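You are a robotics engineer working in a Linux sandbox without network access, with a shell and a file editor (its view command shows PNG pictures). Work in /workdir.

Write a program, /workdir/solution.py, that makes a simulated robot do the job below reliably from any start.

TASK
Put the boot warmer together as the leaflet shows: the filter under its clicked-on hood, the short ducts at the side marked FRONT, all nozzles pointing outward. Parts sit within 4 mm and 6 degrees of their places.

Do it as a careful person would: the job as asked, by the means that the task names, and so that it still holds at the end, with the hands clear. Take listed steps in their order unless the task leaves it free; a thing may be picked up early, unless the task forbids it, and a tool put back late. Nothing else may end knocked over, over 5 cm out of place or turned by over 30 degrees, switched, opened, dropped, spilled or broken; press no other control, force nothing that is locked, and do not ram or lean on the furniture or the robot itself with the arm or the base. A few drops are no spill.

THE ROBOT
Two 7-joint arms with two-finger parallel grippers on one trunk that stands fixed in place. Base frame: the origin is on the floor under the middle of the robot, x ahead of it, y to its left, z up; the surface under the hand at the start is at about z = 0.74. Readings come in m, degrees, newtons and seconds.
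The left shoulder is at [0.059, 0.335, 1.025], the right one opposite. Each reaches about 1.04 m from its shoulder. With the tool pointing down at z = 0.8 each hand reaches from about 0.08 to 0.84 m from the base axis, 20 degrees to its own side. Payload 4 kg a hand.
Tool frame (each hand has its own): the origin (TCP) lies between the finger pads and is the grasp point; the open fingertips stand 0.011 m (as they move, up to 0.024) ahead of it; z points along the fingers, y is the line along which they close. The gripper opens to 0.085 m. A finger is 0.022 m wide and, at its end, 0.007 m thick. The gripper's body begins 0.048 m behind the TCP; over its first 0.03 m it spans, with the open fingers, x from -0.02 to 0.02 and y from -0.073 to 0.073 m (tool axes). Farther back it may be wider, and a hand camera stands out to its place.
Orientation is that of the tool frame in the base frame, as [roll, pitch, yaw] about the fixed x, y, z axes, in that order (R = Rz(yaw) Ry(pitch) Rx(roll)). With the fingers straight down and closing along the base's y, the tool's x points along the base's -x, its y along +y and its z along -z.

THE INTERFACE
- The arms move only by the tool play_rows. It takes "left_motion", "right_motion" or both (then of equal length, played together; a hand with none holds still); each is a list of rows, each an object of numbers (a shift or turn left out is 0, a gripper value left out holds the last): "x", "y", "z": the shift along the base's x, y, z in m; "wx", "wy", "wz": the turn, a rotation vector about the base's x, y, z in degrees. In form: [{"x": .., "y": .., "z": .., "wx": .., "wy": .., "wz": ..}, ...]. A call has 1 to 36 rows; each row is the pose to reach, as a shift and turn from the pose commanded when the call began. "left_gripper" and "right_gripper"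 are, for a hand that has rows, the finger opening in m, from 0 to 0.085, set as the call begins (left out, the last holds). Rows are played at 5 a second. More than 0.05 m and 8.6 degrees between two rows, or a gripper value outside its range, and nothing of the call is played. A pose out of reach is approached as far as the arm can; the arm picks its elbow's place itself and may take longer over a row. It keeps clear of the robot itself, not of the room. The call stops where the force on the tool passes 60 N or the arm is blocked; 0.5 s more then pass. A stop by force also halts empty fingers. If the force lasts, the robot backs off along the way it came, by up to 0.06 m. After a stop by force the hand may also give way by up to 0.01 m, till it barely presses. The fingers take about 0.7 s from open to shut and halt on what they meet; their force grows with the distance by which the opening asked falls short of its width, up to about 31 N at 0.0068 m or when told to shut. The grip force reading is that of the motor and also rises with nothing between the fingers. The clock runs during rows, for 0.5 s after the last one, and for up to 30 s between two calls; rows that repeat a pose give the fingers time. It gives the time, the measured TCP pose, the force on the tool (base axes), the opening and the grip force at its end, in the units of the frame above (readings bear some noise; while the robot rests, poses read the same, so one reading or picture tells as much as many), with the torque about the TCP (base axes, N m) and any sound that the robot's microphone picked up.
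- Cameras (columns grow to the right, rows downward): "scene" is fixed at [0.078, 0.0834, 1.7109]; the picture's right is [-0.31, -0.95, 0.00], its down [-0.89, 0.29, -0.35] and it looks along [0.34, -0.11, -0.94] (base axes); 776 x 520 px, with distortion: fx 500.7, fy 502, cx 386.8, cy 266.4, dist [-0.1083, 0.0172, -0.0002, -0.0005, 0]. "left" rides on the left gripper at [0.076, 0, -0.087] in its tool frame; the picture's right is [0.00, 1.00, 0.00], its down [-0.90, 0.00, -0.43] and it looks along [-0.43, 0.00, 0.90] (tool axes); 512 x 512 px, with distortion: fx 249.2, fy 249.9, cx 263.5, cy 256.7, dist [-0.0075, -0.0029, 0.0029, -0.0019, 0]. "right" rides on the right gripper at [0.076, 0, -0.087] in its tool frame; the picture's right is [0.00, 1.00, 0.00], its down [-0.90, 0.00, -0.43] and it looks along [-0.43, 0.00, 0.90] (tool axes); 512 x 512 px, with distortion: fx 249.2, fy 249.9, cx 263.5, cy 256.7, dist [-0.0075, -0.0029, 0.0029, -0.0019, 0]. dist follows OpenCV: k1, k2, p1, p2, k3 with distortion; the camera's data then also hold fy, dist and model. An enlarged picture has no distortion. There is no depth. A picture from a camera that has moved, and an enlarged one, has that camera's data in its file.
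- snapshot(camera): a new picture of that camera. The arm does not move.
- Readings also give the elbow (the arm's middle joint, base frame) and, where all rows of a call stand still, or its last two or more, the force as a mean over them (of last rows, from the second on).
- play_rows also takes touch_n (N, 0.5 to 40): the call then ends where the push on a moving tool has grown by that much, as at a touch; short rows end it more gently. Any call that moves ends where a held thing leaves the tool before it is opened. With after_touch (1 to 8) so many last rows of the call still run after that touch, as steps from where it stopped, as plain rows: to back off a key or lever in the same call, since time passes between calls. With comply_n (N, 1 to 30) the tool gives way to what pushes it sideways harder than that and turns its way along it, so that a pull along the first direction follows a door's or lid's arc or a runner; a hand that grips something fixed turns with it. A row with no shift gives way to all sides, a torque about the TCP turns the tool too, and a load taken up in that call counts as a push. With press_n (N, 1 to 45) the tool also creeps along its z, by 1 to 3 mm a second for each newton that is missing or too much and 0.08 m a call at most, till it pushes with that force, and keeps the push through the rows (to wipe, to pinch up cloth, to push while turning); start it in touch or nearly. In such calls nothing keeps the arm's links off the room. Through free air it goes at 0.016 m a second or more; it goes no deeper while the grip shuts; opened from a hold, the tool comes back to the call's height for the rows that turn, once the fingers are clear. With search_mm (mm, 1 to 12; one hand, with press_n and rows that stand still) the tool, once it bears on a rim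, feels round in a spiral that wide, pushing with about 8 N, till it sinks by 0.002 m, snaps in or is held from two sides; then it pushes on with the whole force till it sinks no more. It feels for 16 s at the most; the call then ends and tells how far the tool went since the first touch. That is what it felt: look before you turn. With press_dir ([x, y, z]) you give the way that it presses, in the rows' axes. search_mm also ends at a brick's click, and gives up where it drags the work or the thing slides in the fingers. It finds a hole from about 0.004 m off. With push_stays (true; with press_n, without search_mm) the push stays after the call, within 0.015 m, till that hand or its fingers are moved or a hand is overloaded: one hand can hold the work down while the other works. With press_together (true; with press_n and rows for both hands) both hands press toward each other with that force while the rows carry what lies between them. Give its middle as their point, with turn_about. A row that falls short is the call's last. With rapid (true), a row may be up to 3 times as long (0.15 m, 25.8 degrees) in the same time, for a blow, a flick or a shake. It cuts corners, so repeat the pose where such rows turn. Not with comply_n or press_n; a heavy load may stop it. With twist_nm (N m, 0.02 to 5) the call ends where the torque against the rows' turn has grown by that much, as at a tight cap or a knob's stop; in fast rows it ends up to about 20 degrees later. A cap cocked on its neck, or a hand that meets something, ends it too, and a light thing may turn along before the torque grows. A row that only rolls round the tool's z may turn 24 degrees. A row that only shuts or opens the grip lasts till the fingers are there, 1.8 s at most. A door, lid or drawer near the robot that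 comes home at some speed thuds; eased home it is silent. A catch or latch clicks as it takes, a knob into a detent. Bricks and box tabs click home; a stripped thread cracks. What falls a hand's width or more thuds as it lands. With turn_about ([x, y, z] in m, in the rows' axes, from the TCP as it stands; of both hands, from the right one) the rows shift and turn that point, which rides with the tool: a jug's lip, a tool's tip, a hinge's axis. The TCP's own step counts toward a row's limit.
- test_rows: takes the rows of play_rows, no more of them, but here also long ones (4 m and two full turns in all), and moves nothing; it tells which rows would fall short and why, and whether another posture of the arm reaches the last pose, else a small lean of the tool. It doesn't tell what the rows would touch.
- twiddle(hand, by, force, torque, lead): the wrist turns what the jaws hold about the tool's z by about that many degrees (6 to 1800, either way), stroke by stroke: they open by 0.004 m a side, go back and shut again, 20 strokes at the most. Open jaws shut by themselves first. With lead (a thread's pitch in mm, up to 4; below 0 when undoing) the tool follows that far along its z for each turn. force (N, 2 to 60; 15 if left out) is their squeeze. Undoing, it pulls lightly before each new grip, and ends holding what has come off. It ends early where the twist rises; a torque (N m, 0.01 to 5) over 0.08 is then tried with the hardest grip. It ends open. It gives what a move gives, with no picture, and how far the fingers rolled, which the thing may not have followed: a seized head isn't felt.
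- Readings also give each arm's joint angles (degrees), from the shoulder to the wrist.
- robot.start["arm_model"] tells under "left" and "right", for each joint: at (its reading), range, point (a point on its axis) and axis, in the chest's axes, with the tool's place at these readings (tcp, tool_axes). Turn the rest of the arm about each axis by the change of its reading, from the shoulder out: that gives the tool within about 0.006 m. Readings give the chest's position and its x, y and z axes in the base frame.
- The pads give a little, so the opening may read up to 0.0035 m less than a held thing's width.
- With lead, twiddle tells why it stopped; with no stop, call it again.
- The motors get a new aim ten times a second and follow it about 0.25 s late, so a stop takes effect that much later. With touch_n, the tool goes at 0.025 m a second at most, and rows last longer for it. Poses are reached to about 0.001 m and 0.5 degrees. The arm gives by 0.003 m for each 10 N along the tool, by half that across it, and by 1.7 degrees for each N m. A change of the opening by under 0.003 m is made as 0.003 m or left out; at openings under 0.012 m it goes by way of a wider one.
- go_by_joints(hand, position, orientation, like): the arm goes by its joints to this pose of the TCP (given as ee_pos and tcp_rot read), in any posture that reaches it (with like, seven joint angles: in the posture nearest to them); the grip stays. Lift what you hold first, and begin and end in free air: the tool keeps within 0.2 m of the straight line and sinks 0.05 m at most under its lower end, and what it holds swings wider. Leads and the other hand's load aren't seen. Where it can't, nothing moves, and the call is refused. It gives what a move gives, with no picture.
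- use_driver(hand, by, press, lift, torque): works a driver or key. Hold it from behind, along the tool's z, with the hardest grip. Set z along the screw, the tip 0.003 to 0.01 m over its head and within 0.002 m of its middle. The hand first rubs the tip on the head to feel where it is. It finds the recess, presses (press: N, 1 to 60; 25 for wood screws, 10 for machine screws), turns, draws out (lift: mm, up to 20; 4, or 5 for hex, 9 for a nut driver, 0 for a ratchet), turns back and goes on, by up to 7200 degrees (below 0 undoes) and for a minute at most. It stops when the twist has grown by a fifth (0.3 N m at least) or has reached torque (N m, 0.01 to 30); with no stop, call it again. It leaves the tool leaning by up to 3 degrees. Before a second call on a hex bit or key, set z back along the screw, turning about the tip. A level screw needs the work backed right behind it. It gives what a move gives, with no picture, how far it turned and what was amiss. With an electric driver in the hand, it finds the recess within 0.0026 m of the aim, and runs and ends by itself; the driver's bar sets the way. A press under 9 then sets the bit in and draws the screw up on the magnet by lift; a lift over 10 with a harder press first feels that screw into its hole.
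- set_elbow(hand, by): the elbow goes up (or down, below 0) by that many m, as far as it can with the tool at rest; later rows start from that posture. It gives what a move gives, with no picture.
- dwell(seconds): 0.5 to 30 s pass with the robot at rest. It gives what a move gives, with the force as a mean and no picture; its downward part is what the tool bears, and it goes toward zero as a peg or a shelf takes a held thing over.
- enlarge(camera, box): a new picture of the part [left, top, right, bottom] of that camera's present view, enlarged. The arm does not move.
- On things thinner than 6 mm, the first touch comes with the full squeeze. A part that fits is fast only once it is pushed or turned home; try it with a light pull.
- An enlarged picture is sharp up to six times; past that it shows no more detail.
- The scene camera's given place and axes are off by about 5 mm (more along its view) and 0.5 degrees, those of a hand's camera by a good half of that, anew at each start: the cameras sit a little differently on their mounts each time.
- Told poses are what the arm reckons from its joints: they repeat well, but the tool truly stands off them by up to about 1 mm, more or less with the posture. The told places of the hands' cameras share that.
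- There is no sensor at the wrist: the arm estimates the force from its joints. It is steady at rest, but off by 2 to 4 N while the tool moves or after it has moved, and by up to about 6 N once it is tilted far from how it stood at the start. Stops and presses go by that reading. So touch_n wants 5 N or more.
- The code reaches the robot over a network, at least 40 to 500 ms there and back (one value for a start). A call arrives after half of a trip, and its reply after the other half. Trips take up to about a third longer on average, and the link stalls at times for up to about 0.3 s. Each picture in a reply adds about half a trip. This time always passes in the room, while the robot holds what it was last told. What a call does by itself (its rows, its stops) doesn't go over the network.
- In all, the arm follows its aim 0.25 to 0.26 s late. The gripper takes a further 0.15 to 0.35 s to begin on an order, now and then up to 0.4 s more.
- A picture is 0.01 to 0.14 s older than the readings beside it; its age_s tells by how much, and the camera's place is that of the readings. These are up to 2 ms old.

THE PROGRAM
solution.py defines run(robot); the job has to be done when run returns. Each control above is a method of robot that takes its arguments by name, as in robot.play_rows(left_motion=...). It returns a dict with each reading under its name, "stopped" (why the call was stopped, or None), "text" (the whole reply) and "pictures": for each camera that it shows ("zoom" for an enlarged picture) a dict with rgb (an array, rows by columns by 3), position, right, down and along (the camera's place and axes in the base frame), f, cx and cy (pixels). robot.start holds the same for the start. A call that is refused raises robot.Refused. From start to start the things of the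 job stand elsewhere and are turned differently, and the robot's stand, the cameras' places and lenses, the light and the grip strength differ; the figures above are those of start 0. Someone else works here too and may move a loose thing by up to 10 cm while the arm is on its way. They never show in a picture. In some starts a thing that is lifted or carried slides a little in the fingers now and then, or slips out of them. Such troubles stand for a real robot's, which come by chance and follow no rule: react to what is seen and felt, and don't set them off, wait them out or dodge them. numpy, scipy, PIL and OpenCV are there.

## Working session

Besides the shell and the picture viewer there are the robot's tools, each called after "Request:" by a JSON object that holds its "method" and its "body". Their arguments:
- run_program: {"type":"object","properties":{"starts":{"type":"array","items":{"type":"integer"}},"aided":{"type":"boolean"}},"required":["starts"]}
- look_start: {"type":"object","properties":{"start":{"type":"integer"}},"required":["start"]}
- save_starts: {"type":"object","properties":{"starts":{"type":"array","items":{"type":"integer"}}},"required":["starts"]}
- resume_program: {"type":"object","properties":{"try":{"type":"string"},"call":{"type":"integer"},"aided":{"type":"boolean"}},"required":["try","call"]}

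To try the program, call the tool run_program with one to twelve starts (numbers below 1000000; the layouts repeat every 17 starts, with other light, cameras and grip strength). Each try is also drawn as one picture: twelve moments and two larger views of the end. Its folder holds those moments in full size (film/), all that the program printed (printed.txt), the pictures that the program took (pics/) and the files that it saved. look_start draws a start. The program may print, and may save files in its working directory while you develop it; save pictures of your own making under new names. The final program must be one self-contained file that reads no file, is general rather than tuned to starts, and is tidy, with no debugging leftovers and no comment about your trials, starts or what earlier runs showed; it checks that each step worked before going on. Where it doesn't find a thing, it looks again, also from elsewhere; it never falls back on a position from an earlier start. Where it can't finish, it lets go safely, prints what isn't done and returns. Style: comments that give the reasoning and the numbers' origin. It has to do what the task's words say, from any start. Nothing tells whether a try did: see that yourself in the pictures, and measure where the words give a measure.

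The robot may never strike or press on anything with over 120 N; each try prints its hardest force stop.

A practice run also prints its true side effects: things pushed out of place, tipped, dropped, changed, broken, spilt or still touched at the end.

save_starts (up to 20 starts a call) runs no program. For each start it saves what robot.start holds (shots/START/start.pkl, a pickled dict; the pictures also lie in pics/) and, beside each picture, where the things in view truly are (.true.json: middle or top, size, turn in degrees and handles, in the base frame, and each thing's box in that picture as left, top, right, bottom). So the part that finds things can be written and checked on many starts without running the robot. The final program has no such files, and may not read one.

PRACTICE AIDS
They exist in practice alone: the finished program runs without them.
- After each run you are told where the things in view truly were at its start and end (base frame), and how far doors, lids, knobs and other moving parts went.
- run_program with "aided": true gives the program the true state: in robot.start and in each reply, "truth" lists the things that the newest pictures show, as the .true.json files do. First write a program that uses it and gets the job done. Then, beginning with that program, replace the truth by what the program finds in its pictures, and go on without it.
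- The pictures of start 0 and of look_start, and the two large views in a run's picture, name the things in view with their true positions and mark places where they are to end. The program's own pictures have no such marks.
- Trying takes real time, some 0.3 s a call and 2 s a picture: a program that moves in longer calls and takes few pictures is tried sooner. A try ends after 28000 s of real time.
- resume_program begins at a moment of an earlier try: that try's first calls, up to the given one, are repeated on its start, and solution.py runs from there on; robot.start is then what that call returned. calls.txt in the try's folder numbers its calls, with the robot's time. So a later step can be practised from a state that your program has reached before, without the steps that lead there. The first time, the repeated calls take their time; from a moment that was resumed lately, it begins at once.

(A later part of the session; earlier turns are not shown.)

```bash
cd /workdir/dev && wc -l src/*.py && cat src/a_shapes.py src/b_vision.py
```

```text
  258 src/a_shapes.py
  250 src/b_vision.py
  390 src/c_scene.py
  236 src/d_arm.py
  187 src/e_plan.py
  370 src/f_job.py
 1691 total
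"""Put the boot warmer together as its leaflet shows.

The hand cameras survey the table, and models of the base and the ten parts are
fitted to the pictures. The places are then filled in the leaflet's order. Every
pick and every insertion is preceded by a close look and followed by a check;
whatever fails a check leads to a new survey, and the work goes on from what is
really there. Lengths are in metres unless marked MM, angles in degrees, and a
pose is a 4 x 4 matrix in the robot's base frame.
"""
import collections
import contextlib
import functools
import heapq
import itertools

import cv2
import numpy as np
from scipy import ndimage
from scipy.spatial import ConvexHull
from scipy.spatial.transform import Rotation

MM = 0.001
TABLE_Z = 0.74
X, Y, Z = np.eye(3)
SIDE = {"left": 1, "right": -1}


class Trouble(Exception):
    """A step did not go as expected, so the table has to be looked over again."""


# ---------------------------------------------------------------- geometry

def pose_of(position=(0, 0, 0), rotation=np.eye(3)):
    pose = np.eye(4)
    pose[:3, :3], pose[:3, 3] = rotation, position
    return pose


def turn(axis, degrees):
    return Rotation.from_rotvec(np.multiply(axis, degrees), degrees=True).as_matrix()


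def shifted(pose, shift):
    return pose_of(shift) @ pose


def inverse(pose):
    return np.linalg.inv(pose)


def carry(pose, points):
    return points @ pose[:3, :3].T + pose[:3, 3]


def unit(vectors):
    return vectors / (np.linalg.norm(vectors, axis=-1, keepdims=True) + 1e-12)


def wrap(degrees):
    return (degrees + 180) % 360 - 180


def bearing(vector):
    return np.degrees(np.arctan2(vector[1], vector[0]))


def turn_between(a, b):
    """Rotation vector (degrees, base axes) that takes pose a's axes to pose b's."""
    return Rotation.from_matrix(b[:3, :3] @ a[:3, :3].T).as_rotvec(degrees=True)


def apart(a, b):
    """Distance and angle between two poses."""
    return np.linalg.norm(a[:3, 3] - b[:3, 3]), np.linalg.norm(turn_between(a, b))


def box(xs, ys, zs):
    return list(itertools.product(xs, ys, zs))


def rounded(half_x, half_y, radius):
    """Anticlockwise outline of a rectangle with rounded corners."""
    angles = np.radians([a + b for a in (0, 90, 180, 270) for b in (0, 30, 60, 90)])
    corners = np.repeat([(1, 1), (-1, 1), (-1, -1), (1, -1)], 4, axis=0)
    return corners * [half_x - radius, half_y - radius] + radius * np.c_[np.cos(angles), np.sin(angles)]


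def prism(outline, *heights):
    return [(x, y, z) for x, y in outline for z in heights]


def patch(centre, along, across):
    """Corners of a rectangle on a face whose outward normal is along x across."""
    return [centre + a * along + b * across for a, b in ((1, 1), (-1, 1), (-1, -1), (1, -1))]


class Shape:
    """A union of convex solids with dark patches (holes, slits) on its faces, given in mm.

    Points sampled along the edges serve both for matching pictures and for
    collision tests: two convex solids overlap only if an edge of one enters the other.
    """

    def __init__(self, solids, patches=(), spacing=2.5):
        self.solids = [np.array(solid, float) * MM for solid in solids]
        self.planes, edges = [], []
        for corners in self.solids:
            hull = ConvexHull(corners)
            self.planes.append(np.unique(hull.equations.round(7), axis=0))
            normals = hull.equations[:, :3]
            for i, (triangle, neighbours) in enumerate(zip(hull.simplices, hull.neighbors)):
                edges += [(*corners[np.delete(triangle, k)], normals[i], normals[j], np.zeros(3))
                          for k, j in enumerate(neighbours) if j > i and normals[i] @ normals[j] < 0.9999]
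        for corners in patches:
            corners = np.array(corners, float) * MM
            normal = unit(np.cross(corners[1] - corners[0], corners[2] - corners[1]))
            edges += [(a, b, normal, normal, unit(np.cross(normal, b - a)))
                      for a, b in zip(corners, np.roll(corners, -1, axis=0))]
        samples = []
        for a, b, first, second, dark in edges:
            count = int(np.ceil(np.linalg.norm(b - a) / (spacing * MM)))
            samples += [(a + (b - a) * (i + 0.5) / count, unit(b - a), first, second, dark) for i in range(count)]
        points, tangents, first, second, dark = np.array(samples).transpose(1, 0, 2)
        # Where two solids meet, their edges are no edges of the whole.
        step = 0.1 * MM * (first - second)
        real = (np.minimum(self.distance(points + step), self.distance(points - step)) > -0.01 * MM)
        self.points, self.tangents, self.dark_side = points[real], tangents[real], dark[real]
        self.normals = first[real], second[real]
        self.corners = np.vstack(self.solids)
        self.centre = (self.corners.min(0) + self.corners.max(0)) / 2
        self.radius = np.linalg.norm(self.corners - self.centre, axis=1).max()

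    def distance(self, points):
        """Signed distance of points from the shape (a lower bound beside its edges)."""
        return np.min([(points @ p[:, :3].T + p[:, 3]).max(-1) for p in self.planes], axis=0)

    def entry(self, origin, points, grow):
        """Where rays from origin enter the grown shape: 1 at the given points, inf for a miss."""
        nearest = np.full(len(points), np.inf)
        for planes in self.planes:
            slope = (points - origin) @ planes[:, :3].T + 1e-12
            crossing = (grow - planes[:, :3] @ origin - planes[:, 3]) / slope
            enter = np.where(slope < 0, crossing, 0).max(1)
            leave = np.where(slope > 0, crossing, np.inf).min(1)
            nearest = np.minimum(nearest, np.where(enter < leave, enter, np.inf))
        return nearest


class Body:
    """A shape at a pose; kind names its entry in SHAPES, or is None for a hand."""

    def __init__(self, kind, pose, shape=None):
        self.kind, self.pose, self.shape = kind, pose, shape or SHAPES[kind]

    def at(self, pose):
        return Body(self.kind, pose, self.shape)

    @property
    def centre(self):
        return carry(self.pose, self.shape.centre)

    @property
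    def corners(self):
        return carry(self.pose, self.shape.corners)

    def entry(self, origin, points, grow=0.0):
        local = inverse(self.pose)
        return self.shape.entry(carry(local, origin), carry(local, points), grow)

    def clearance(self, others, limit=20 * MM):
        """Smallest gap to the other bodies, counted up to limit."""
        for other in others:
            for a, b in ((self, other), (other, self)):
                points = carry(inverse(b.pose) @ a.pose, a.shape.points)
                low, high = b.shape.corners.min(0) - limit, b.shape.corners.max(0) + limit
                points = points[((points > low) & (points < high)).all(1)]
                if len(points):
                    limit = min(limit, b.shape.distance(points).min())
                if limit < 0:
                    return limit
        return limit


# ---------------------------------------------------------------- the things
# Sizes in mm, measured in close pictures. Each frame has its origin in the middle
# of the underside as assembled. The base's FRONT and a nozzle's mouth lie toward -y.

BASE_TOP = 56
SOCKET_X, SOCKET_Y = 64, 42
SPIGOT = 16
SOCKETS = [(sx * SOCKET_X, sy * SOCKET_Y) for sy in (1, -1) for sx in (1, -1)]
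LABEL = np.array([0, -66, BASE_TOP])
SPIGOT_SOLID = prism(rounded(11.8, 17.8, 3), 0) + prism(rounded(12.8, 18.8, 4), 1, SPIGOT)


def duct_shape(height):
    return Shape([SPIGOT_SOLID, prism(rounded(16.3, 22.3, 6), SPIGOT, height)],
                 [prism(rounded(13.7, 19.7, 4), height), prism(rounded(10.2, 16.2, 2)[::-1], 0)])


def nozzle_shape():
    collar = [(-22.5, SPIGOT), (22.5, SPIGOT), (22.5, 37), (-22.5, 37)]
    head = [(-22.5, 37), (22.5, 37), (22.5, 46.5), (21, 52.5), (19, 56), (9, 71), (6, 74.3), (2, 76),
            (-33.5, 87.6), (-38.4, 84.7), (-43.3, 78), (-44.8, 74.5), (-43.3, 70)]
    slits = [patch(np.array([side * 16.3, y, z]), 1.2 * side * Y, 6 * Z) for side in (1, -1)
             for y, z in ((-28.5, 72), (-20.3, 66.6), (-12.2, 61.2), (-4, 55.8))]
    bodies = [[(x, y, z) for y, z in profile for x in (-16.3, 16.3)] for profile in (collar, head)]
    return Shape([SPIGOT_SOLID] + bodies, slits)


SHAPES = {
    "base": Shape([box((-99.8, 99.8), (-77.8, 77.8), (4, BASE_TOP))],
                  [patch(np.array([x, y, BASE_TOP]), 13.5 * X, 19.45 * Y) for x, y in SOCKETS]
                  + [patch(BASE_TOP * Z, 7.7 * X, 30.75 * Y)], spacing=3.5),
    "filter": Shape([box((-7, 7), (-30, 30), (0, 50))],
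                    [patch(25 * Z + 7 * side * X, 24 * side * Y, 19 * Z) for side in (1, -1)]),
    "hood": Shape([box((-12.5, 12.5), (-35.5, 35.5), (0, 21))],
                  [patch(21 * Z + 6.5 * i * Y, 8 * X, 1.25 * Y) for i in range(-4, 5)]
                  + [patch(0 * Z, 9 * X, -32 * Y)]),
    "long duct": duct_shape(121),
    "short duct": duct_shape(66),
    "nozzle": nozzle_shape(),
}


def finger_reach(gap):
    """How far the fingertips stand ahead of the TCP: they swing on 57 mm links."""
    return (24 - 57.15 + np.sqrt(57.15 ** 2 - (gap / MM / 2 - 6) ** 2)) * MM


@functools.cache
def hand_shape(gap_mm):
    """The hand in its tool frame, from the data sheet and from pictures of one hand by the other."""
    inner, tip = gap_mm / 2, finger_reach(gap_mm * MM) / MM
    solids = [box((-20, 20), (-43, 43), (-96, -46)),              # palm
              prism(rounded(42, 42, 24), -310, -96),              # wrist
              box((-55, -32), (-16, 16), (-121, -80)),            # plug
              box((62, 98), (-13, 13), (-135, -79)),              # camera
              box((30, 75), (-46, 46), (-163, -135))]             # its mount
    for s in (1, -1):
        finger = [(0, 0), (7, 0), (14, -9), (14, -37.5), (0, -37.5)]
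        links = [(inner, tip - 37.5), (inner + 16, tip - 37.5), (inner + 30, tip - 47),
                 (73, -65), (73, -95), (8, -95), (8, -55)]
        solids.append([(x, s * (inner + y), tip + z) for x in (-11, 11) for y, z in finger])
        solids.append([(x, s * y, z) for x in (-20, 20) for y, z in links])
    return Shape(solids, spacing=5)


def hand_body(tool, gap):
    return Body(None, tool, hand_shape(int(round(gap / MM))))


def pads_body(tool, gap):
    """The two finger pads alone, as exactly as a camera sees them: plates with rounded corners."""
    inner, tip = gap / MM / 2, finger_reach(gap) / MM
    profile = [(x, tip - 20 + z) for x, z in rounded(11, 20, 5) if z > 0] + [(-11, tip - 37.5), (11, tip - 37.5)]
    return Body(None, tool, Shape([[(x, s * y, z) for x, z in profile for y in (inner, inner + 6.7)] for s in (1, -1)]))
# ---------------------------------------------------------------- pictures

OTHER, TABLE, WHITE, GREY, TEAL, ORANGE, UNSEEN = range(7)
COLOUR = {"base": WHITE, "filter": TEAL, "nozzle": ORANGE, "long duct": GREY, "short duct": GREY, "hood": GREY}
# How much the things' edges are rounded, as seen in close pictures.
EDGE_RADIUS = 1.2 * MM


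def hue_and_light(rgb):
    """log(red / green), log(blue / green) and the log of the brightness."""
    log = np.log(cv2.GaussianBlur(rgb.astype(np.float32), (0, 0), 1.0) + 4)
    return np.dstack([log[..., 0] - log[..., 1], log[..., 2] - log[..., 1], log.mean(2)])


def told_pose(picture):
    left, _, right = np.linalg.svd(np.column_stack([picture[axis] for axis in ("right", "down", "along")]))
    return pose_of(picture["position"], left @ right)


class Camera:
    """What is learnt about one hand camera: the table's colour in it and the error of its mount."""

    def __init__(self, picture):
        # The green table is the least red large area in the half that the fingers leave free.
        pixels = hue_and_light(picture["rgb"][:256]).reshape(-1, 3)
        pixels = pixels[pixels[:, 2] > np.percentile(pixels[:, 2], 90) - 1.2]
        self.table = np.median(pixels[pixels[:, 0] < np.percentile(pixels[:, 0], 8) + 0.03], axis=0)
        self.error = np.zeros(6)

    @property
    def correction(self):
        return pose_of(self.error[:3], Rotation.from_rotvec(self.error[3:]).as_matrix())


class View:
    """An undistorted picture with a colour class for each pixel; the robot's hands are UNSEEN."""

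    def __init__(self, picture, camera, hands):
        self.camera, self.told = camera, told_pose(picture)
        self.focal, self.middle = picture["f"], np.array([picture["cx"], picture["cy"]])
        self.rgb = picture["rgb"].astype(np.float32)
        red, blue, light = (hue_and_light(self.rgb) - camera.table).transpose(2, 0, 1)
        # Taken relative to the table's, these don't depend on the light or the colour cast. The limits lie
        # midway between the materials' measured values; shade makes the table less blue, and glare more.
        self.labels = np.select([red > 0.4, (red < -0.11) & (light > -1.8),
                                 (blue > 0.16 + 0.15 * light) & ((red < 0.075) | (light < -0.9)),
                                 red < 0.062, blue > red - 0.09],
                                [ORANGE, TEAL, GREY, TABLE, WHITE], OTHER).astype(np.uint8)
        for hand in hands:
            self.labels[self.silhouette(hand, 1.5 * MM)] = UNSEEN

    @property
    def pose(self):
        return self.told @ self.camera.correction

    def project(self, points):
        local = carry(inverse(self.pose), points)
        depth = local[..., 2:]
        return self.middle + self.focal * local[..., :2] / np.maximum(depth, MM), depth[..., 0]

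    def silhouette(self, body, margin):
        """The pixels that the body covers when grown by margin."""
        mask, nearest = np.zeros(self.rgb.shape[:2], np.uint8), 20 * MM
        for solid in body.shape.solids:
            points = carry(body.pose, solid + margin * np.sign(solid - solid.mean(0)))
            depth = self.project(points)[1] - nearest
            if depth.max() > 0:
                # What reaches behind the camera is cut off just beyond its housing.
                front, back = np.nonzero((depth[:, None] > 0) & (depth <= 0))
                share = (depth[front] / (depth[front] - depth[back]))[:, None]
                points = np.vstack([points[depth > 0], points[front] + share * (points[back] - points[front])])
                cv2.fillConvexPoly(mask, cv2.convexHull(self.project(points)[0].round().astype(np.int32)), 1)
        return mask > 0

    def onto_plane(self, image, grid, height, outside=0):
        """An image of this view as it falls on the grid's cells at that height."""
        lens = np.array([[self.focal, 0, self.middle[0]], [0, self.focal, self.middle[1]], [0, 0, 1]])
        cells = np.array([[0, grid.step, grid.origin[0]], [grid.step, 0, grid.origin[1]], [0, 0, height], [0, 0, 1]])
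        return cv2.warpPerspective(image, lens @ inverse(self.pose)[:3] @ cells, grid.size[::-1],
                                   flags=cv2.WARP_INVERSE_MAP | cv2.INTER_NEAREST, borderValue=outside)

    def first_entry(self, bodies, points, grow):
        """Where the rays to the points first enter any of the bodies (1 at the points)."""
        origin, first = self.pose[:3, 3], np.full(len(points), np.inf)
        rays = unit(points - origin)
        for body in bodies:
            near = np.linalg.norm(np.cross(rays, body.centre - origin), axis=1) < body.shape.radius + 2 * grow
            if near.any():
                first[near] = np.minimum(first[near], body.entry(origin, points[near], grow))
        return first

    def tally(self, body, others):
        """Labels seen on the body and just around it, where no other body is in the way."""
        pixels, depth = self.project(body.corners)
        size = np.array(self.labels.shape[::-1])
        margin = 6 * MM * self.focal / max(depth.min(), MM)
        low, high = np.maximum(pixels.min(0) - margin, 0), np.minimum(pixels.max(0) + margin, size - 1)
        if depth.min() < 20 * MM or (high <= low).any():
            return np.zeros((2, UNSEEN))
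        stride = np.sqrt(np.prod(high - low) / 1200)
        pixels = np.stack(np.meshgrid(*(np.arange(a, b, stride) for a, b in zip(low, high))), -1).reshape(-1, 2)
        labels = self.labels[tuple(pixels.round().astype(int).T[::-1])]
        points = carry(self.pose, np.c_[(pixels - self.middle) / self.focal, np.ones(len(pixels))])
        core, skin, halo = (body.entry(self.pose[:3, 3], points, grow * MM) for grow in (-1, 1.5, 5))
        blocked = self.first_entry(others, points, MM)
        on, around = core < blocked, np.isinf(skin) & np.isfinite(halo) & np.isinf(blocked)
        area = (stride * depth.mean() / self.focal / MM) ** 2
        return np.array([np.bincount(labels[where], minlength=UNSEEN + 1)[:UNSEEN] * area for where in (on, around)])

    def match(self, body, others, span, by_colour):
        """Find the body's edges within span of where they should be.

        By colour, only the outline is sought, as the end of the body's colour class: rough,
        but hard to mislead. Else all edges are, as the steepest change in the picture.
        Returns the edge points, how their pixels answer to a shift (px/m), the misses (px, else nan) and weights.
        """
        shape, axes, origin = body.shape, body.pose[:3, :3], self.pose[:3, 3]
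        points, dark = carry(body.pose, shape.points), shape.dark_side @ axes.T
        first, second = (normals @ axes.T for normals in shape.normals)
        sight = unit(origin - points)
        facing = np.array([(sight * first).sum(1), (sight * second).sum(1)])
        outline = facing.prod(0) < 0
        crease = (facing.min(0) > 0.15) & (((first * second).sum(1) < 0.5) | dark.any(1))
        across = unit(np.cross(shape.tangents @ axes.T, sight))
        across *= np.where((across * np.where(dark.any(1)[:, None], dark, first + second)).sum(1) < 0, -1, 1)[:, None]
        # The real edges are rounded, so an outline lies a little inside the model's sharp corner.
        inset = EDGE_RADIUS * outline * ((across * (first + second)).sum(1) / (1 + (first * second).sum(1)) - 1)
        pixels, depth = self.project(points - inset[:, None] * across)
        framed = (depth > 20 * MM) & ((pixels > 3) & (pixels < np.array(self.labels.shape[::-1]) - 4)).all(1)
        keep = np.flatnonzero(framed & (outline if by_colour else outline | crease))
        if by_colour:
            keep = keep[np.isinf(body.entry(origin, points[keep] + 0.6 * MM * across[keep]))]
        else:
            keep = keep[body.entry(origin, points[keep], -0.2 * MM) > 1]
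        keep = keep[self.first_entry(others, points[keep], 0.5 * MM) > 1 - MM / depth[keep]]
        if not len(keep):
            return np.zeros((0, 3)), np.zeros((0, 3)), np.zeros(0), np.zeros(0)
        points, pixels, depth, across = points[keep], pixels[keep], depth[keep], across[keep]
        # "across" is normal to the plane through the camera and the edge, so also to the edge's image.
        planar = across @ self.pose[:3, :2]
        normals = unit(planar)
        response = across * (self.focal / depth / np.linalg.norm(planar, axis=1))[:, None]
        reach = max(span * self.focal / np.median(depth), 2)
        step = max(reach / 12, 0.5)
        offsets = np.arange(-np.ceil(reach / step) - 4, np.ceil(reach / step) + 5) * step
        line = (pixels[:, None] + offsets[:, None] * normals[:, None]).astype(np.float32)
        labels = cv2.remap(self.labels, line, None, cv2.INTER_NEAREST, borderValue=UNSEEN)
        if by_colour:
            evidence = (labels == COLOUR[body.kind]).astype(float)
            strength = -ndimage.gaussian_filter1d(evidence, 2, axis=1, order=1) / 0.15
        else:
            sideways = (1.5 * normals[:, None, ::-1] * [1, -1]).astype(np.float32)
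            rgb = sum(cv2.remap(self.rgb, line + k * sideways, None, cv2.INTER_LINEAR) for k in (-1, 0, 1)) / 3
            slope = ndimage.gaussian_filter1d(rgb, 1.5, axis=1, order=1)
            strength = np.where(dark[keep].any(1)[:, None], -slope.sum(2) / 1.7, np.linalg.norm(slope, axis=2))
            # An edge counts from a slope of 1 % of the brightness a sample; grain gives less.
            strength /= 0.01 * (rgb.mean((1, 2))[:, None] + 30)
        strength[ndimage.maximum_filter1d(labels == UNSEEN, 7, axis=1)] = np.nan
        best = 4 + np.argmax(np.nan_to_num(strength * np.exp(-0.5 * (offsets / reach) ** 2))[:, 4:-4], axis=1)
        before, peak, after = (strength[np.arange(len(best)), best + k] for k in (-1, 0, 1))
        found = (peak > 1) & (peak >= before) & (peak > after)
        misses = offsets[best] + 0.5 * step * (before - after) / np.where(found, before - 2 * peak + after, 1)
        judged = ~np.isnan(strength[:, len(offsets) // 2])
        # A rounded edge between two faces of one colour shows only as a band of shading or a highlight.
        trust = np.where(outline | dark.any(1), 1, 0.2)[keep]
        return points[judged], response[judged], np.where(found, misses, np.nan)[judged], trust[judged]


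def edges_in_place(body, views, others):
    """The share of the body's edges that the pictures show within 0.6 mm, or most of a pixel, of their places."""
    _, response, misses, trust = map(np.concatenate, zip(*(view.match(body, others, MM, False) for view in views)))
    return (abs(misses) < np.maximum(0.8, 0.6 * MM * np.linalg.norm(response, axis=1))) @ trust / (trust.sum() + 5)


def agreement(body, views, others):
    """How well the pictures bear a body out (up to 1), and the area of it that they show (mm2).

    Half is for its colour filling the outline and ending there, half for its edges being in place.
    """
    on, around = sum(view.tally(body, others) for view in views)
    colour = COLOUR[body.kind]
    # Dark panels, slits and holes belong to any part, as long as its own colour shows too.
    own = on[colour] + (min(on[GREY], 2 * on[colour]) if colour != GREY else 0)
    # A narrow strip of surroundings says little, so 500 mm2 of neutral ground are counted in.
    filling = own / (on.sum() + 1) - around[colour] / (around.sum() + 500)
    return (filling + edges_in_place(body, views, others)) / 2, on.sum()


# Search spans in mm: first for the outline by colour, then for all edges.
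ROUGH = [(9, True), (6, True), (3, True), (2, True)]
FINE = [(1.8, False), (1.2, False), (0.8, False), (0.8, False)]
# How far a fit may go from its first guess: x, y, z (mm) and turns about them (degrees).
STANDING = (20, 20, 0.05, 0.05, 0.05, 20)
FREE = (20, 20, 20, 20, 20, 20)
# The data sheet gives the hand cameras' places as off by about 3 mm (more along the view) and 0.3 degrees.
MOUNT_SLACK = (2.5, 2.5, 5, 0.3, 0.3, 0.3)
IN_SI = np.repeat([MM, np.pi / 180], 3)


def fit(body, views, others, slack, rounds=ROUGH + FINE, axes=np.eye(3), cameras=(), fixed=()):
    """Move the body till its edges lie on those in the views; the cameras given are corrected with it.

    fixed are pairs of a view and a body of known pose, already lined up with it, that bear on the cameras alone.
    Returns the moved body and the median distance (mm) from its edges to those found.
    """
    spread = np.concatenate([slack * IN_SI] + [MOUNT_SLACK * IN_SI] * len(cameras))
    state = np.concatenate([np.zeros(6)] + [camera.error for camera in cameras])
    start, centre, residue = body.pose, body.centre, np.inf
    for span, by_colour in rounds:
        matches = []
        for view, target in [(view, body) for view in views] + list(fixed):
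            reach = span if target is body else min(span, 1.5)
            points, response, miss, trust = view.match(target, others, reach * MM, by_colour)
            row = np.zeros((len(miss), len(state)))
            row[:, :6] = np.c_[response @ axes, np.cross(points - body.centre, response) @ axes] * (target is body)
            if view.camera in cameras:
                first, eye = 6 + 6 * cameras.index(view.camera), view.pose
                row[:, first:first + 6] = -np.c_[response @ eye[:3, :3],
                                                 np.cross(points - eye[:3, 3], response) @ eye[:3, :3]]
            scale = np.linalg.norm(response, axis=1) * MM
            matches.append([column[~np.isnan(miss)] for column in (row, miss, scale, trust)])
        rows, misses, scales, trust = map(np.concatenate, zip(*matches))
        if len(misses) < 12:
            return body, np.inf
        # Neighbouring samples share their errors, so each counts as good to 1.5 px only.
        change, weights = np.zeros(len(state)), trust / 1.5 ** 2
        for _ in range(5):
            change = np.linalg.solve(rows.T * weights @ rows + np.diag(spread ** -2),
                                     rows.T * weights @ misses - state / spread ** 2)
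            left = misses - rows @ change
            weights = trust / 1.5 ** 2 / (1 + (left / np.maximum(0.4 * span * scales, 4 if by_colour else 1)) ** 2) ** 2
        state, residue = state + change, np.median(abs(left) / scales)
        spin = Rotation.from_rotvec(axes @ state[3:6]).as_matrix()
        body = body.at(pose_of(centre + axes @ state[:3] - spin @ centre, spin) @ start)
        for camera, error in zip(cameras, state[6:].reshape(-1, 6)):
            camera.error = error
    return body, residue


def line_up_camera(view, pads):
    """Correct a camera until its own finger pads are where they must be.

    The pads have many parallel edges a few millimetres apart, so the fit is begun from many places.
    """
    camera, first, results = view.camera, view.camera.error, []
    for x, y in itertools.product(np.arange(-6, 7, 2) * MM, repeat=2):
        camera.error = first + [x, y, 0, 0, 0, 0]
        fit(pads.at(pads.pose), [], [], STANDING, FINE, cameras=[camera], fixed=[(view, pads)])
        results.append((edges_in_place(pads, [view], []), camera.error))
    camera.error = max(results, key=lambda result: result[0])[1]
```

```bash
cd /workdir/dev && cat src/c_scene.py
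```

```text
# ---------------------------------------------------------------- finding the things

# The leaflet's order: (kind, place on the base in mm, turn). The filter's slot is 34 mm deep,
# a spigot sinks by its length, and a nozzle at the back is turned round to point outward.
PLACES = ([("filter", (0, 0, BASE_TOP - 34), 0), ("hood", (0, 0, BASE_TOP), 0)]
          + [("long duct" if y > 0 else "short duct", (x, y, BASE_TOP - SPIGOT), 0) for x, y in SOCKETS]
          + [("nozzle", (x, y, BASE_TOP - 2 * SPIGOT + (121 if y > 0 else 66)), 180 if y > 0 else 0)
             for x, y in SOCKETS])
# For each place, the earlier one that it goes onto.
GOES_ON = {1: 0, 6: 2, 7: 3, 8: 4, 9: 5}
# Turns that leave a part looking and working the same.
HALF_TURN = pose_of(rotation=turn(Z, 180))
FILTER_OVER = pose_of(50 * MM * Z, turn(X, 180))
ALIKE = {kind: [np.eye(4), HALF_TURN] for kind in SHAPES}
ALIKE.update(nozzle=[np.eye(4)], filter=[np.eye(4), HALF_TURN, FILTER_OVER, HALF_TURN @ FILTER_OVER])
# The faces that a part can rest on, as the direction in its frame that then points down.
RESTS = {kind: [-Z, X, Y, Z] for kind in SHAPES}
RESTS.update(filter=[-Z, X, Y], nozzle=[-Z, X, -X, Y, (0, -0.93, -0.36), (0, 0.83, 0.55), (0, 0.31, 0.95)])


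def seat(base, place):
    kind, position, yaw = PLACES[place]
    return Body(kind, base.pose @ pose_of(np.array(position) * MM, turn(Z, yaw)))


def resting(kind, down, yaw, middle, level):
    """The part lying with that direction down on a level, its middle over (x, y)."""
    axes = turn(Z, yaw) @ Rotation.align_vectors([-Z], [unit(np.array(down, float))])[0].as_matrix()
    body = Body(kind, pose_of(rotation=axes))
    return body.at(pose_of([*(middle - body.centre[:2]), level - body.corners[:, 2].min()], axes))


def lean_of(body):
    """Degrees by which a part is off upright."""
    return min(np.degrees(np.arccos(np.clip((body.pose @ same)[2, 2], -1, 1))) for same in ALIKE[body.kind])


def offset(body, goal):
    """Distance of the middles and angle between a part and its goal, whichever way round it is."""
    angle = min(apart(body.pose @ same, goal.pose)[1] for same in ALIKE[body.kind])
    return np.linalg.norm(body.centre - goal.centre), angle


class Grid:
    """Square cells over all of the table that the arms can reach; rows run along x."""

    def __init__(self, step):
        self.step, self.origin = step, np.array([0.12, -0.66])
        self.size = (int(0.92 / step), int(1.32 / step))
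        self.points = np.stack(np.indices(self.size), -1) * step + self.origin

    def cell(self, points):
        cells = np.rint((points[..., :2] - self.origin) / self.step).astype(int)
        return tuple(np.moveaxis(np.clip(cells, 0, np.array(self.size) - 1), -1, 0))


GRID = Grid(4 * MM)
LAYER, LAYERS = 6 * MM, 40


def find_base(views):
    """The base, or None: a white plate 56 mm up with dark holes at the right places."""
    level, shape = TABLE_Z + BASE_TOP * MM, SHAPES["base"]
    labels = np.array([view.onto_plane(view.labels, GRID, level, UNSEEN) for view in views])
    seen = np.maximum((labels != UNSEEN).sum(0), 1)
    white, table, dark = ((np.isin(labels, which).sum(0) / seen).astype(np.float32)
                          for which in (WHITE, TABLE, (GREY, ORANGE, TEAL)))
    cells = np.stack(np.mgrid[-36:37, -36:37, :1], -1)[:, :, 0] * GRID.step
    guesses = []
    for yaw in range(0, 180, 4):
        x, y = abs(cells @ turn(Z, yaw) / MM)[..., :2].transpose(2, 0, 1)
        holes = (abs(x - SOCKET_X) < 11) & (abs(y - SOCKET_Y) < 17) | (x < 6) & (y < 28)
        top, rim = (x < 98) & (y < 76) & ~holes, (x < 116) & (y < 94) & ((x > 102) | (y > 80))
        holes, top, rim = (mask / mask.sum() for mask in (holes, top, rim))
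        score = (cv2.filter2D(white, -1, top - holes / 2 - rim / 2) + cv2.filter2D(dark, -1, holes / 2)
                 - cv2.filter2D(table, -1, top + holes))
        cell = np.unravel_index(score.argmax(), score.shape)
        guesses.append((score[cell], yaw, GRID.points[cell]))
    score, yaw, middle = max(guesses, key=lambda guess: guess[0])
    # A blank sheet such as the leaflet scores under 0.4, the base with every part on it over 0.5.
    if score < 0.45:
        return None
    return fit(Body("base", pose_of([*middle, TABLE_Z], turn(Z, yaw)), shape), views, [], STANDING,
               [(8, False), (5, False), (3, False), (2, False)])[0]


def face_front(base, views):
    """The base with its -y toward the dark FRONT label, or None if the label doesn't show."""
    strip = np.array(box(np.linspace(-20, 20, 15), (-3, 0, 3), (0,)))
    contrasts = []
    for way in ALIKE["base"]:
        ratios = []
        for view in views:
            # The label's place is compared with the white beside it, which shares its light and shade.
            spots = [view.project(carry(base.pose @ way, (LABEL + shift * Y + strip) * MM))[0] for shift in (0, 13)]
            pixels = np.array(spots, np.float32)
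            labels = cv2.remap(view.labels, pixels, None, cv2.INTER_NEAREST, borderValue=UNSEEN)
            light = np.median(cv2.remap(view.rgb[..., 1], pixels, None, cv2.INTER_LINEAR), axis=1)
            if (labels != UNSEEN).all() and (labels[1] == WHITE).mean() > 0.8:
                ratios.append(light[0] / light[1])
        contrasts.append(np.median(ratios) if ratios else np.nan)
    front = np.argmin(contrasts)
    return base.at(base.pose @ ALIKE["base"][front]) if contrasts[1 - front] - contrasts[front] > 0.15 else None


def turned_like(body, like):
    """Of the body's poses that look the same, the one nearest to like's."""
    return min((body.at(body.pose @ same) for same in ALIKE[body.kind]), key=lambda way: apart(way.pose, like.pose)[1])


def colour_volume(views, colour, known):
    """For cells stacked over the table: 1 where all views show that colour, down to -1 where they show the table."""
    votes = np.zeros((LAYERS, *GRID.size), np.float32)
    seen = np.zeros_like(votes)
    for view in views:
        evidence = np.select([view.labels == colour, view.labels == TABLE, view.labels == WHITE,
                              view.labels == OTHER, view.labels == UNSEEN], [1, -2, -0.5, -0.5, np.nan], 0)
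        for body in known[1:]:
            evidence[view.silhouette(body, 3 * MM) & (view.labels != UNSEEN)] = 0
        evidence = evidence.astype(np.float32)
        for layer in range(len(votes)):
            plane = view.onto_plane(evidence, GRID, TABLE_Z + (layer + 0.5) * LAYER, np.nan)
            votes[layer] += np.nan_to_num(plane)
            seen[layer] += ~np.isnan(plane)
    return np.clip(votes / np.maximum(seen, 2), -1, 1)


@functools.cache
def probes(kind):
    """Points just inside a part's skin and just outside it."""
    shape = SHAPES[kind]
    points = shape.centre + np.random.default_rng(0).uniform(-1, 1, (40000, 3)) * (shape.radius + 10 * MM)
    depth = shape.distance(points) / MM
    return points[(depth > -6) & (depth < -2)][:70], points[(depth > 4) & (depth < 10)][:70]


def guesses_at(volume, cell, kinds, level):
    """The few resting poses near that cell that suit the volume best and differ clearly."""
    shifts = np.mgrid[-10:11, -10:11].reshape(2, -1, 1)
    ranked = []
    for kind in kinds:
        for down, yaw in itertools.product(RESTS[kind], range(0, 360, 15)):
            body = resting(kind, down, yaw, GRID.points[cell], level)
            means = []
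            for points in probes(kind):
                points = carry(body.pose, points)
                points = points[points[:, 2] > level]
                layers = np.minimum((points[:, 2] - TABLE_Z) // LAYER, len(volume) - 1).astype(int)
                rows, columns = (np.clip(c + s, 0, n - 1) for c, s, n in zip(GRID.cell(points), shifts, GRID.size))
                means.append(volume[layers, rows, columns].mean(1))
            # Inside counts for more: seen from above, the volume trails off over and under a part.
            score = means[0] - 0.5 * means[1] + 0.1 * (lean_of(body) < 1)
            ranked.append((score.max(), body.at(shifted(body.pose, [*shifts[:, score.argmax(), 0] * GRID.step, 0]))))
    ranked.sort(key=lambda entry: -entry[0])
    guesses = []
    for score, body in ranked:
        if len(guesses) == 12 or score < max(0.3, ranked[0][0] - 0.35):
            break
        if all(guess.kind != body.kind or offset(guess, body)[1] > 35 for guess in guesses):
            guesses.append(body)
    return guesses


def slack_of(body):
    """A standing part has only x, y and its turn free; a fallen one may also lie aslant."""
    return STANDING if lean_of(body) < 1 else (20, 20, 3, 5, 5, 20)


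# Real parts score 0.65 to 0.9 in a survey, chance likenesses among other things up to 0.57.
SURE, LIKELY = 0.7, 0.6


def identify(guesses, views, known):
    """The fitted guess that the views bear out best, after its score."""
    best = (0, None)
    for aslant in (False, True):
        for guess in guesses:
            body = fit(guess, views, known, FREE if aslant else slack_of(guess), ROUGH * (1 + aslant) + FINE[:2])[0]
            (score, area), gap = agreement(body, views, known), body.clearance(known)
            # Parts mostly stand, and lie aslant only if they lean on something.
            score += 0.03 * (lean_of(body) < 1) - 0.08 * (aslant and gap > 3 * MM)
            # 1500 mm2 is about one whole view of the smallest part; nothing lies inside another thing.
            if score > best[0] and area > 1500 and gap > -3 * MM and body.corners[:, 2].min() > TABLE_Z - 5 * MM:
                best = (score, body)
        if best[0] > SURE:
            break
    return best


def find_parts(views, known):
    """The loose parts, given the base (first) and the parts that sit on it."""
    known, first_loose = list(known), len(known)
    to_base = inverse(known[0].pose)
    on_base = (abs(GRID.points @ to_base[:2, :2].T + to_base[:2, 3]) < SHAPES["base"].corners[:, :2].max(0)).all(-1)
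    # Parts stand on the table; dark things on the floor or drawn on the leaflet have none around them.
    table = np.any([view.onto_plane(view.labels, GRID, TABLE_Z) == TABLE for view in views], axis=0) | on_base
    amid_table = np.clip(4 * ndimage.uniform_filter(table.astype(float), 27) - 0.8, 0, 1)

    def wanted(colour):
        return [kind for kind in COLOUR if COLOUR[kind] == colour
                and sum(place[0] == kind for place in PLACES) > sum(body.kind == kind for body in known)]

    @functools.cache
    def evidence(colour, count):
        """The colour's volume and, from above, its peaks, which wide areas of it (the floor) don't give."""
        volume = colour_volume(views, colour, known[:count])
        volume[:int(BASE_TOP * MM / LAYER), on_base] = -1
        peaks = ndimage.gaussian_filter(np.maximum(volume, 0), 1.5).max(0)
        return volume, (peaks - 0.5 * ndimage.uniform_filter(peaks, 35)) * amid_table

    def examine(colour, cell, needed):
        level = TABLE_Z + on_base[cell] * BASE_TOP * MM
        score, body = identify(guesses_at(evidence(colour, len(known))[0], cell, wanted(colour), level), views, known)
        if score > needed:
            known.append(body)
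        return score

    # Grey comes last: by then the dark slits and panels of the others are accounted for.
    for colour in (ORANGE, TEAL, GREY):
        tried, doubtful = np.zeros(GRID.size, bool), []
        while wanted(colour) and len(doubtful) < 20:
            peaks = np.where(tried, 0, evidence(colour, len(known))[1])
            if peaks.max() < 0.12:
                break
            cell = np.unravel_index(peaks.argmax(), GRID.size)
            score = examine(colour, cell, SURE)
            if score <= SURE:
                doubtful.append((score, cell))
                tried |= np.linalg.norm(GRID.points - GRID.points[cell], axis=-1) < 35 * MM
        for _, cell in sorted(doubtful, reverse=True)[:6]:
            if wanted(colour):
                examine(colour, cell, LIKELY)
    return known[first_loose:]


def find_seated(views, base, expected):
    """The parts that sit in their places, by place; those expected count as hiding others at first."""
    seated = {place: seat(base, place) for place in expected}
    for _ in range(2):
        found = {}
        for place in range(len(PLACES)):
            others = [base] + [body for other, body in seated.items() if other != place and (place, other) != (1, 0)]
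            body = seated_fit(seat(base, place), views, others)
            if body:
                found[place] = body
        # What a part sits on may be hidden under it.
        seated = {GOES_ON[place]: seat(base, GOES_ON[place]) for place in found if place in GOES_ON} | found
    return seated


def seated_fit(goal, views, others):
    """The part as it sits at its goal, or None if the views don't show it within 3 mm and 4 degrees."""
    body = fit(goal, views, others, (2, 2, 2, 2, 2, 3), [(3, False)] + FINE)[0]
    score, area = agreement(body, views, others)
    distance, angle = offset(body, goal)
    if score > 0.55 and area > 400 and distance < 3 * MM and angle < 4:
        return fit(goal, views, others, (1, 1, 0.05, 0.05, 0.05, 1.5), FINE)[0]
    return None


def refit(body, views, others):
    """The body as these close views show it, which has to be about where it was thought to be.

    Edges alone are the surer guide from nearby; colour reaches farther, but a glossy side can mirror the table.
    """
    fits = [fit(body, views, others, slack_of(body), rounds + FINE)[0]
            for rounds in ([(3, False), (2.5, False)], [(6, False), (3, False)], [(6, True), (3, True), (2.5, False)])]
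    score, fitted = max(((agreement(fitted, views, others)[0], fitted) for fitted in fits), key=lambda entry: entry[0])
    distance, angle = offset(fitted, body)
    if score < 0.55 or distance > 12 * MM or angle > 20:
        raise Trouble(f"the {body.kind} is not as it was thought to be")
    return fitted


def held_fit(known, tool, own, side, others):
    """A held part as it now sits, given where it sat; None if the two views don't show it.

    Between the pads it can slide down and tip. The hand's own view says little about the first,
    and the other hand's view is off by a millimetre or two, so the height alone is taken from that.
    """
    axes, best = upright(tool)[:3, :3], (0.55, None)
    for tips in ([0], [8, -8], [16, -16, 26, -26]):
        for tip, slide in itertools.product(tips, (0, 6, 12, 18, 24, 30, -6)):
            tipped = tool @ pose_of(rotation=turn(Y, tip)) @ inverse(tool) @ known.pose
            seen = fit(known.at(shifted(tipped, -slide * MM * Z)), [side], others, (1.5, 1.5, 3, 1, 1 + abs(tip) / 4, 1),
                       [(3, False)] + FINE, axes)[0]
            rise = (seen.centre - known.at(tipped).centre)[2]
            if tip or abs(rise) > 3 * MM:
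                guess, slack = known.at(shifted(tipped, rise * Z)), (2.5, 1.5, 0.5, 0.7, 4, 0.7)
            else:
                guess, slack = known, (1.5, 1.5, 0.05, 0.5, 0.5, 0.5)
            body = fit(guess, [own], others, slack, [(2.5, False)] + FINE, axes)[0]
            # The scores waver by some 0.05, and a change has to show more clearly than that.
            score = (edges_in_place(body, [own], others) + agreement(seen, [side], others)[0]) / 2
            score -= 0.04 * (guess is not known) + 0.06 * bool(tip)
            best = max(best, (score, body), key=lambda entry: entry[0])
        if best[0] > 0.72:
            break
    return best[1]


def aligned(view, base, others):
    """A view from afar, moved so that the base is where it is known to be. Its arm's error comes to 6 mm there."""
    starts = [shifted(base.pose, view.pose[:3, :2] @ shift) for shift in itertools.product((0, 4 * MM, -4 * MM), repeat=2)]
    fits = [fit(base.at(start), [view], others, (3, 3, 3, 0.3, 0.3, 0.5), [(3, False)] + FINE)[0] for start in starts]
    seen = max(fits, key=lambda fitted: agreement(fitted, [view], others)[0])
    view.told = base.pose @ inverse(seen.pose) @ view.told
    return view


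def right_way_up(part, view, others):
    """From afar a duct looks much the same turned over, and the hood also on its side; a close view tells."""
    if COLOUR[part.kind] != GREY:
        return part
    middle, ways = pose_of(part.shape.centre), [part]
    for rotation in [turn(X, 180)] + [turn(Y, 90), turn(Y, -90)] * (part.kind == "hood"):
        way = part.at(part.pose @ middle @ pose_of(rotation=rotation) @ inverse(middle))
        way = way.at(shifted(way.pose, (part.corners[:, 2].min() - way.corners[:, 2].min()) * Z))
        ways.append(fit(way, [view], others, slack_of(way), [(3, True), (2.5, False)] + FINE)[0])
    return max(ways, key=lambda way: agreement(way, [view], others)[0] + 0.03 * (way is part))


class Scene:
    """What stands where: the base, the seated parts by place, the loose ones, and room that is not known to be free."""

    def __init__(self, views, base, expected):
        self.base = base
        self.seated = find_seated(views, base, expected)
        self.loose = find_parts(views, [base, *self.seated.values()])
        # A cell is free if any view sees the table or a known thing through it.
        self.unknown = np.ones((LAYERS, *GRID.size), bool)
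        for view in views:
            clear = view.labels == TABLE
            for body in self.bodies():
                clear |= view.silhouette(body, 3 * MM) & (view.labels != UNSEEN)
            clear = cv2.morphologyEx(clear.astype(np.uint8), cv2.MORPH_OPEN, np.ones((3, 3)))
            for layer in range(LAYERS):
                self.unknown[layer] &= view.onto_plane(clear, GRID, TABLE_Z + (layer + 0.5) * LAYER) == 0
        # The border stands for all that lies beyond it, such as the robot's trunk.
        self.unknown[:, [0, -1]] = self.unknown[:, :, [0, -1]] = True

    def bodies(self, but=None):
        return [body for body in (self.base, *self.seated.values(), *self.loose) if body is not but]

    def in_unknown(self, points):
        layers = np.maximum((points[..., 2] - TABLE_Z) // LAYER, 0).astype(int)
        return self.unknown[(np.minimum(layers, LAYERS - 1), *GRID.cell(points))] & (layers < LAYERS)

    def move_base(self, base):
        shift = base.pose @ inverse(self.base.pose)
        self.base = base
        self.seated = {place: body.at(shift @ body.pose) for place, body in self.seated.items()}

    def free_spots(self):
        """Up to six middles of bare table, well within reach and as far as may be from everything."""
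        bare = ndimage.binary_closing(~self.unknown[0], iterations=2)
        for body in self.bodies():
            outline = cv2.convexHull(np.column_stack(GRID.cell(body.corners)[::-1]).astype(np.int32))
            bare &= cv2.fillConvexPoly(np.zeros(GRID.size, np.uint8), outline, 1) == 0
        room = ndimage.distance_transform_edt(bare) * GRID.step
        merit = np.minimum(room, 0.09) - 0.15 * np.linalg.norm(GRID.points - [0.42, self.base.centre[1]], axis=-1)
        merit[room < 0.04] = -np.inf
        spots = []
        while len(spots) < 6 and np.isfinite(merit.max()):
            spots.append(GRID.points[np.unravel_index(merit.argmax(), GRID.size)])
            merit[np.linalg.norm(GRID.points - spots[-1], axis=-1) < 0.06] = -np.inf
        return spots

    def misses_a_part(self, view, held):
        """Whether the view shows mostly table where it should show a loose part."""
        tallies = [view.tally(part, self.bodies(but=part) + held)[0] for part in self.loose]
        return any(on.sum() > 800 and on[TABLE] > 0.6 * on.sum() for on in tallies)

    def stray_area(self, view, held):
        """Area (mm2) of the largest patch of a part's colour where the view should show bare table."""
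        stray = np.isin(view.labels, (GREY, TEAL, ORANGE))
        for body in self.bodies() + held:
            stray &= ~view.silhouette(body, 5 * MM)
        rows, columns = np.nonzero(stray)
        rays = np.c_[(np.c_[columns, rows] - view.middle) / view.focal, np.ones(len(rows))] @ view.pose[:3, :3].T
        eye, fall = view.pose[:3, 3], np.minimum(rays[:, 2], -0.01)
        for layer in range(0, min(LAYERS, int((eye[2] - TABLE_Z) / LAYER)), 2):
            cells = GRID.cell(eye + rays * ((TABLE_Z + (layer + 0.5) * LAYER - eye[2]) / fall)[:, None])
            hidden = ndimage.binary_dilation(self.unknown[layer], iterations=2)[cells]
            stray[rows[hidden], columns[hidden]] = False
        # No part is under 14 mm wide, so thinner strips, as along the table's edge, don't count.
        pixel = (eye[2] - TABLE_Z) / view.focal / MM
        disc = cv2.getStructuringElement(cv2.MORPH_ELLIPSE, (int(12 / pixel) | 1,) * 2)
        stray = cv2.morphologyEx(stray.astype(np.uint8), cv2.MORPH_OPEN, disc)
        return cv2.connectedComponentsWithStats(stray)[2][1:, cv2.CC_STAT_AREA].max(initial=0) * pixel ** 2
```

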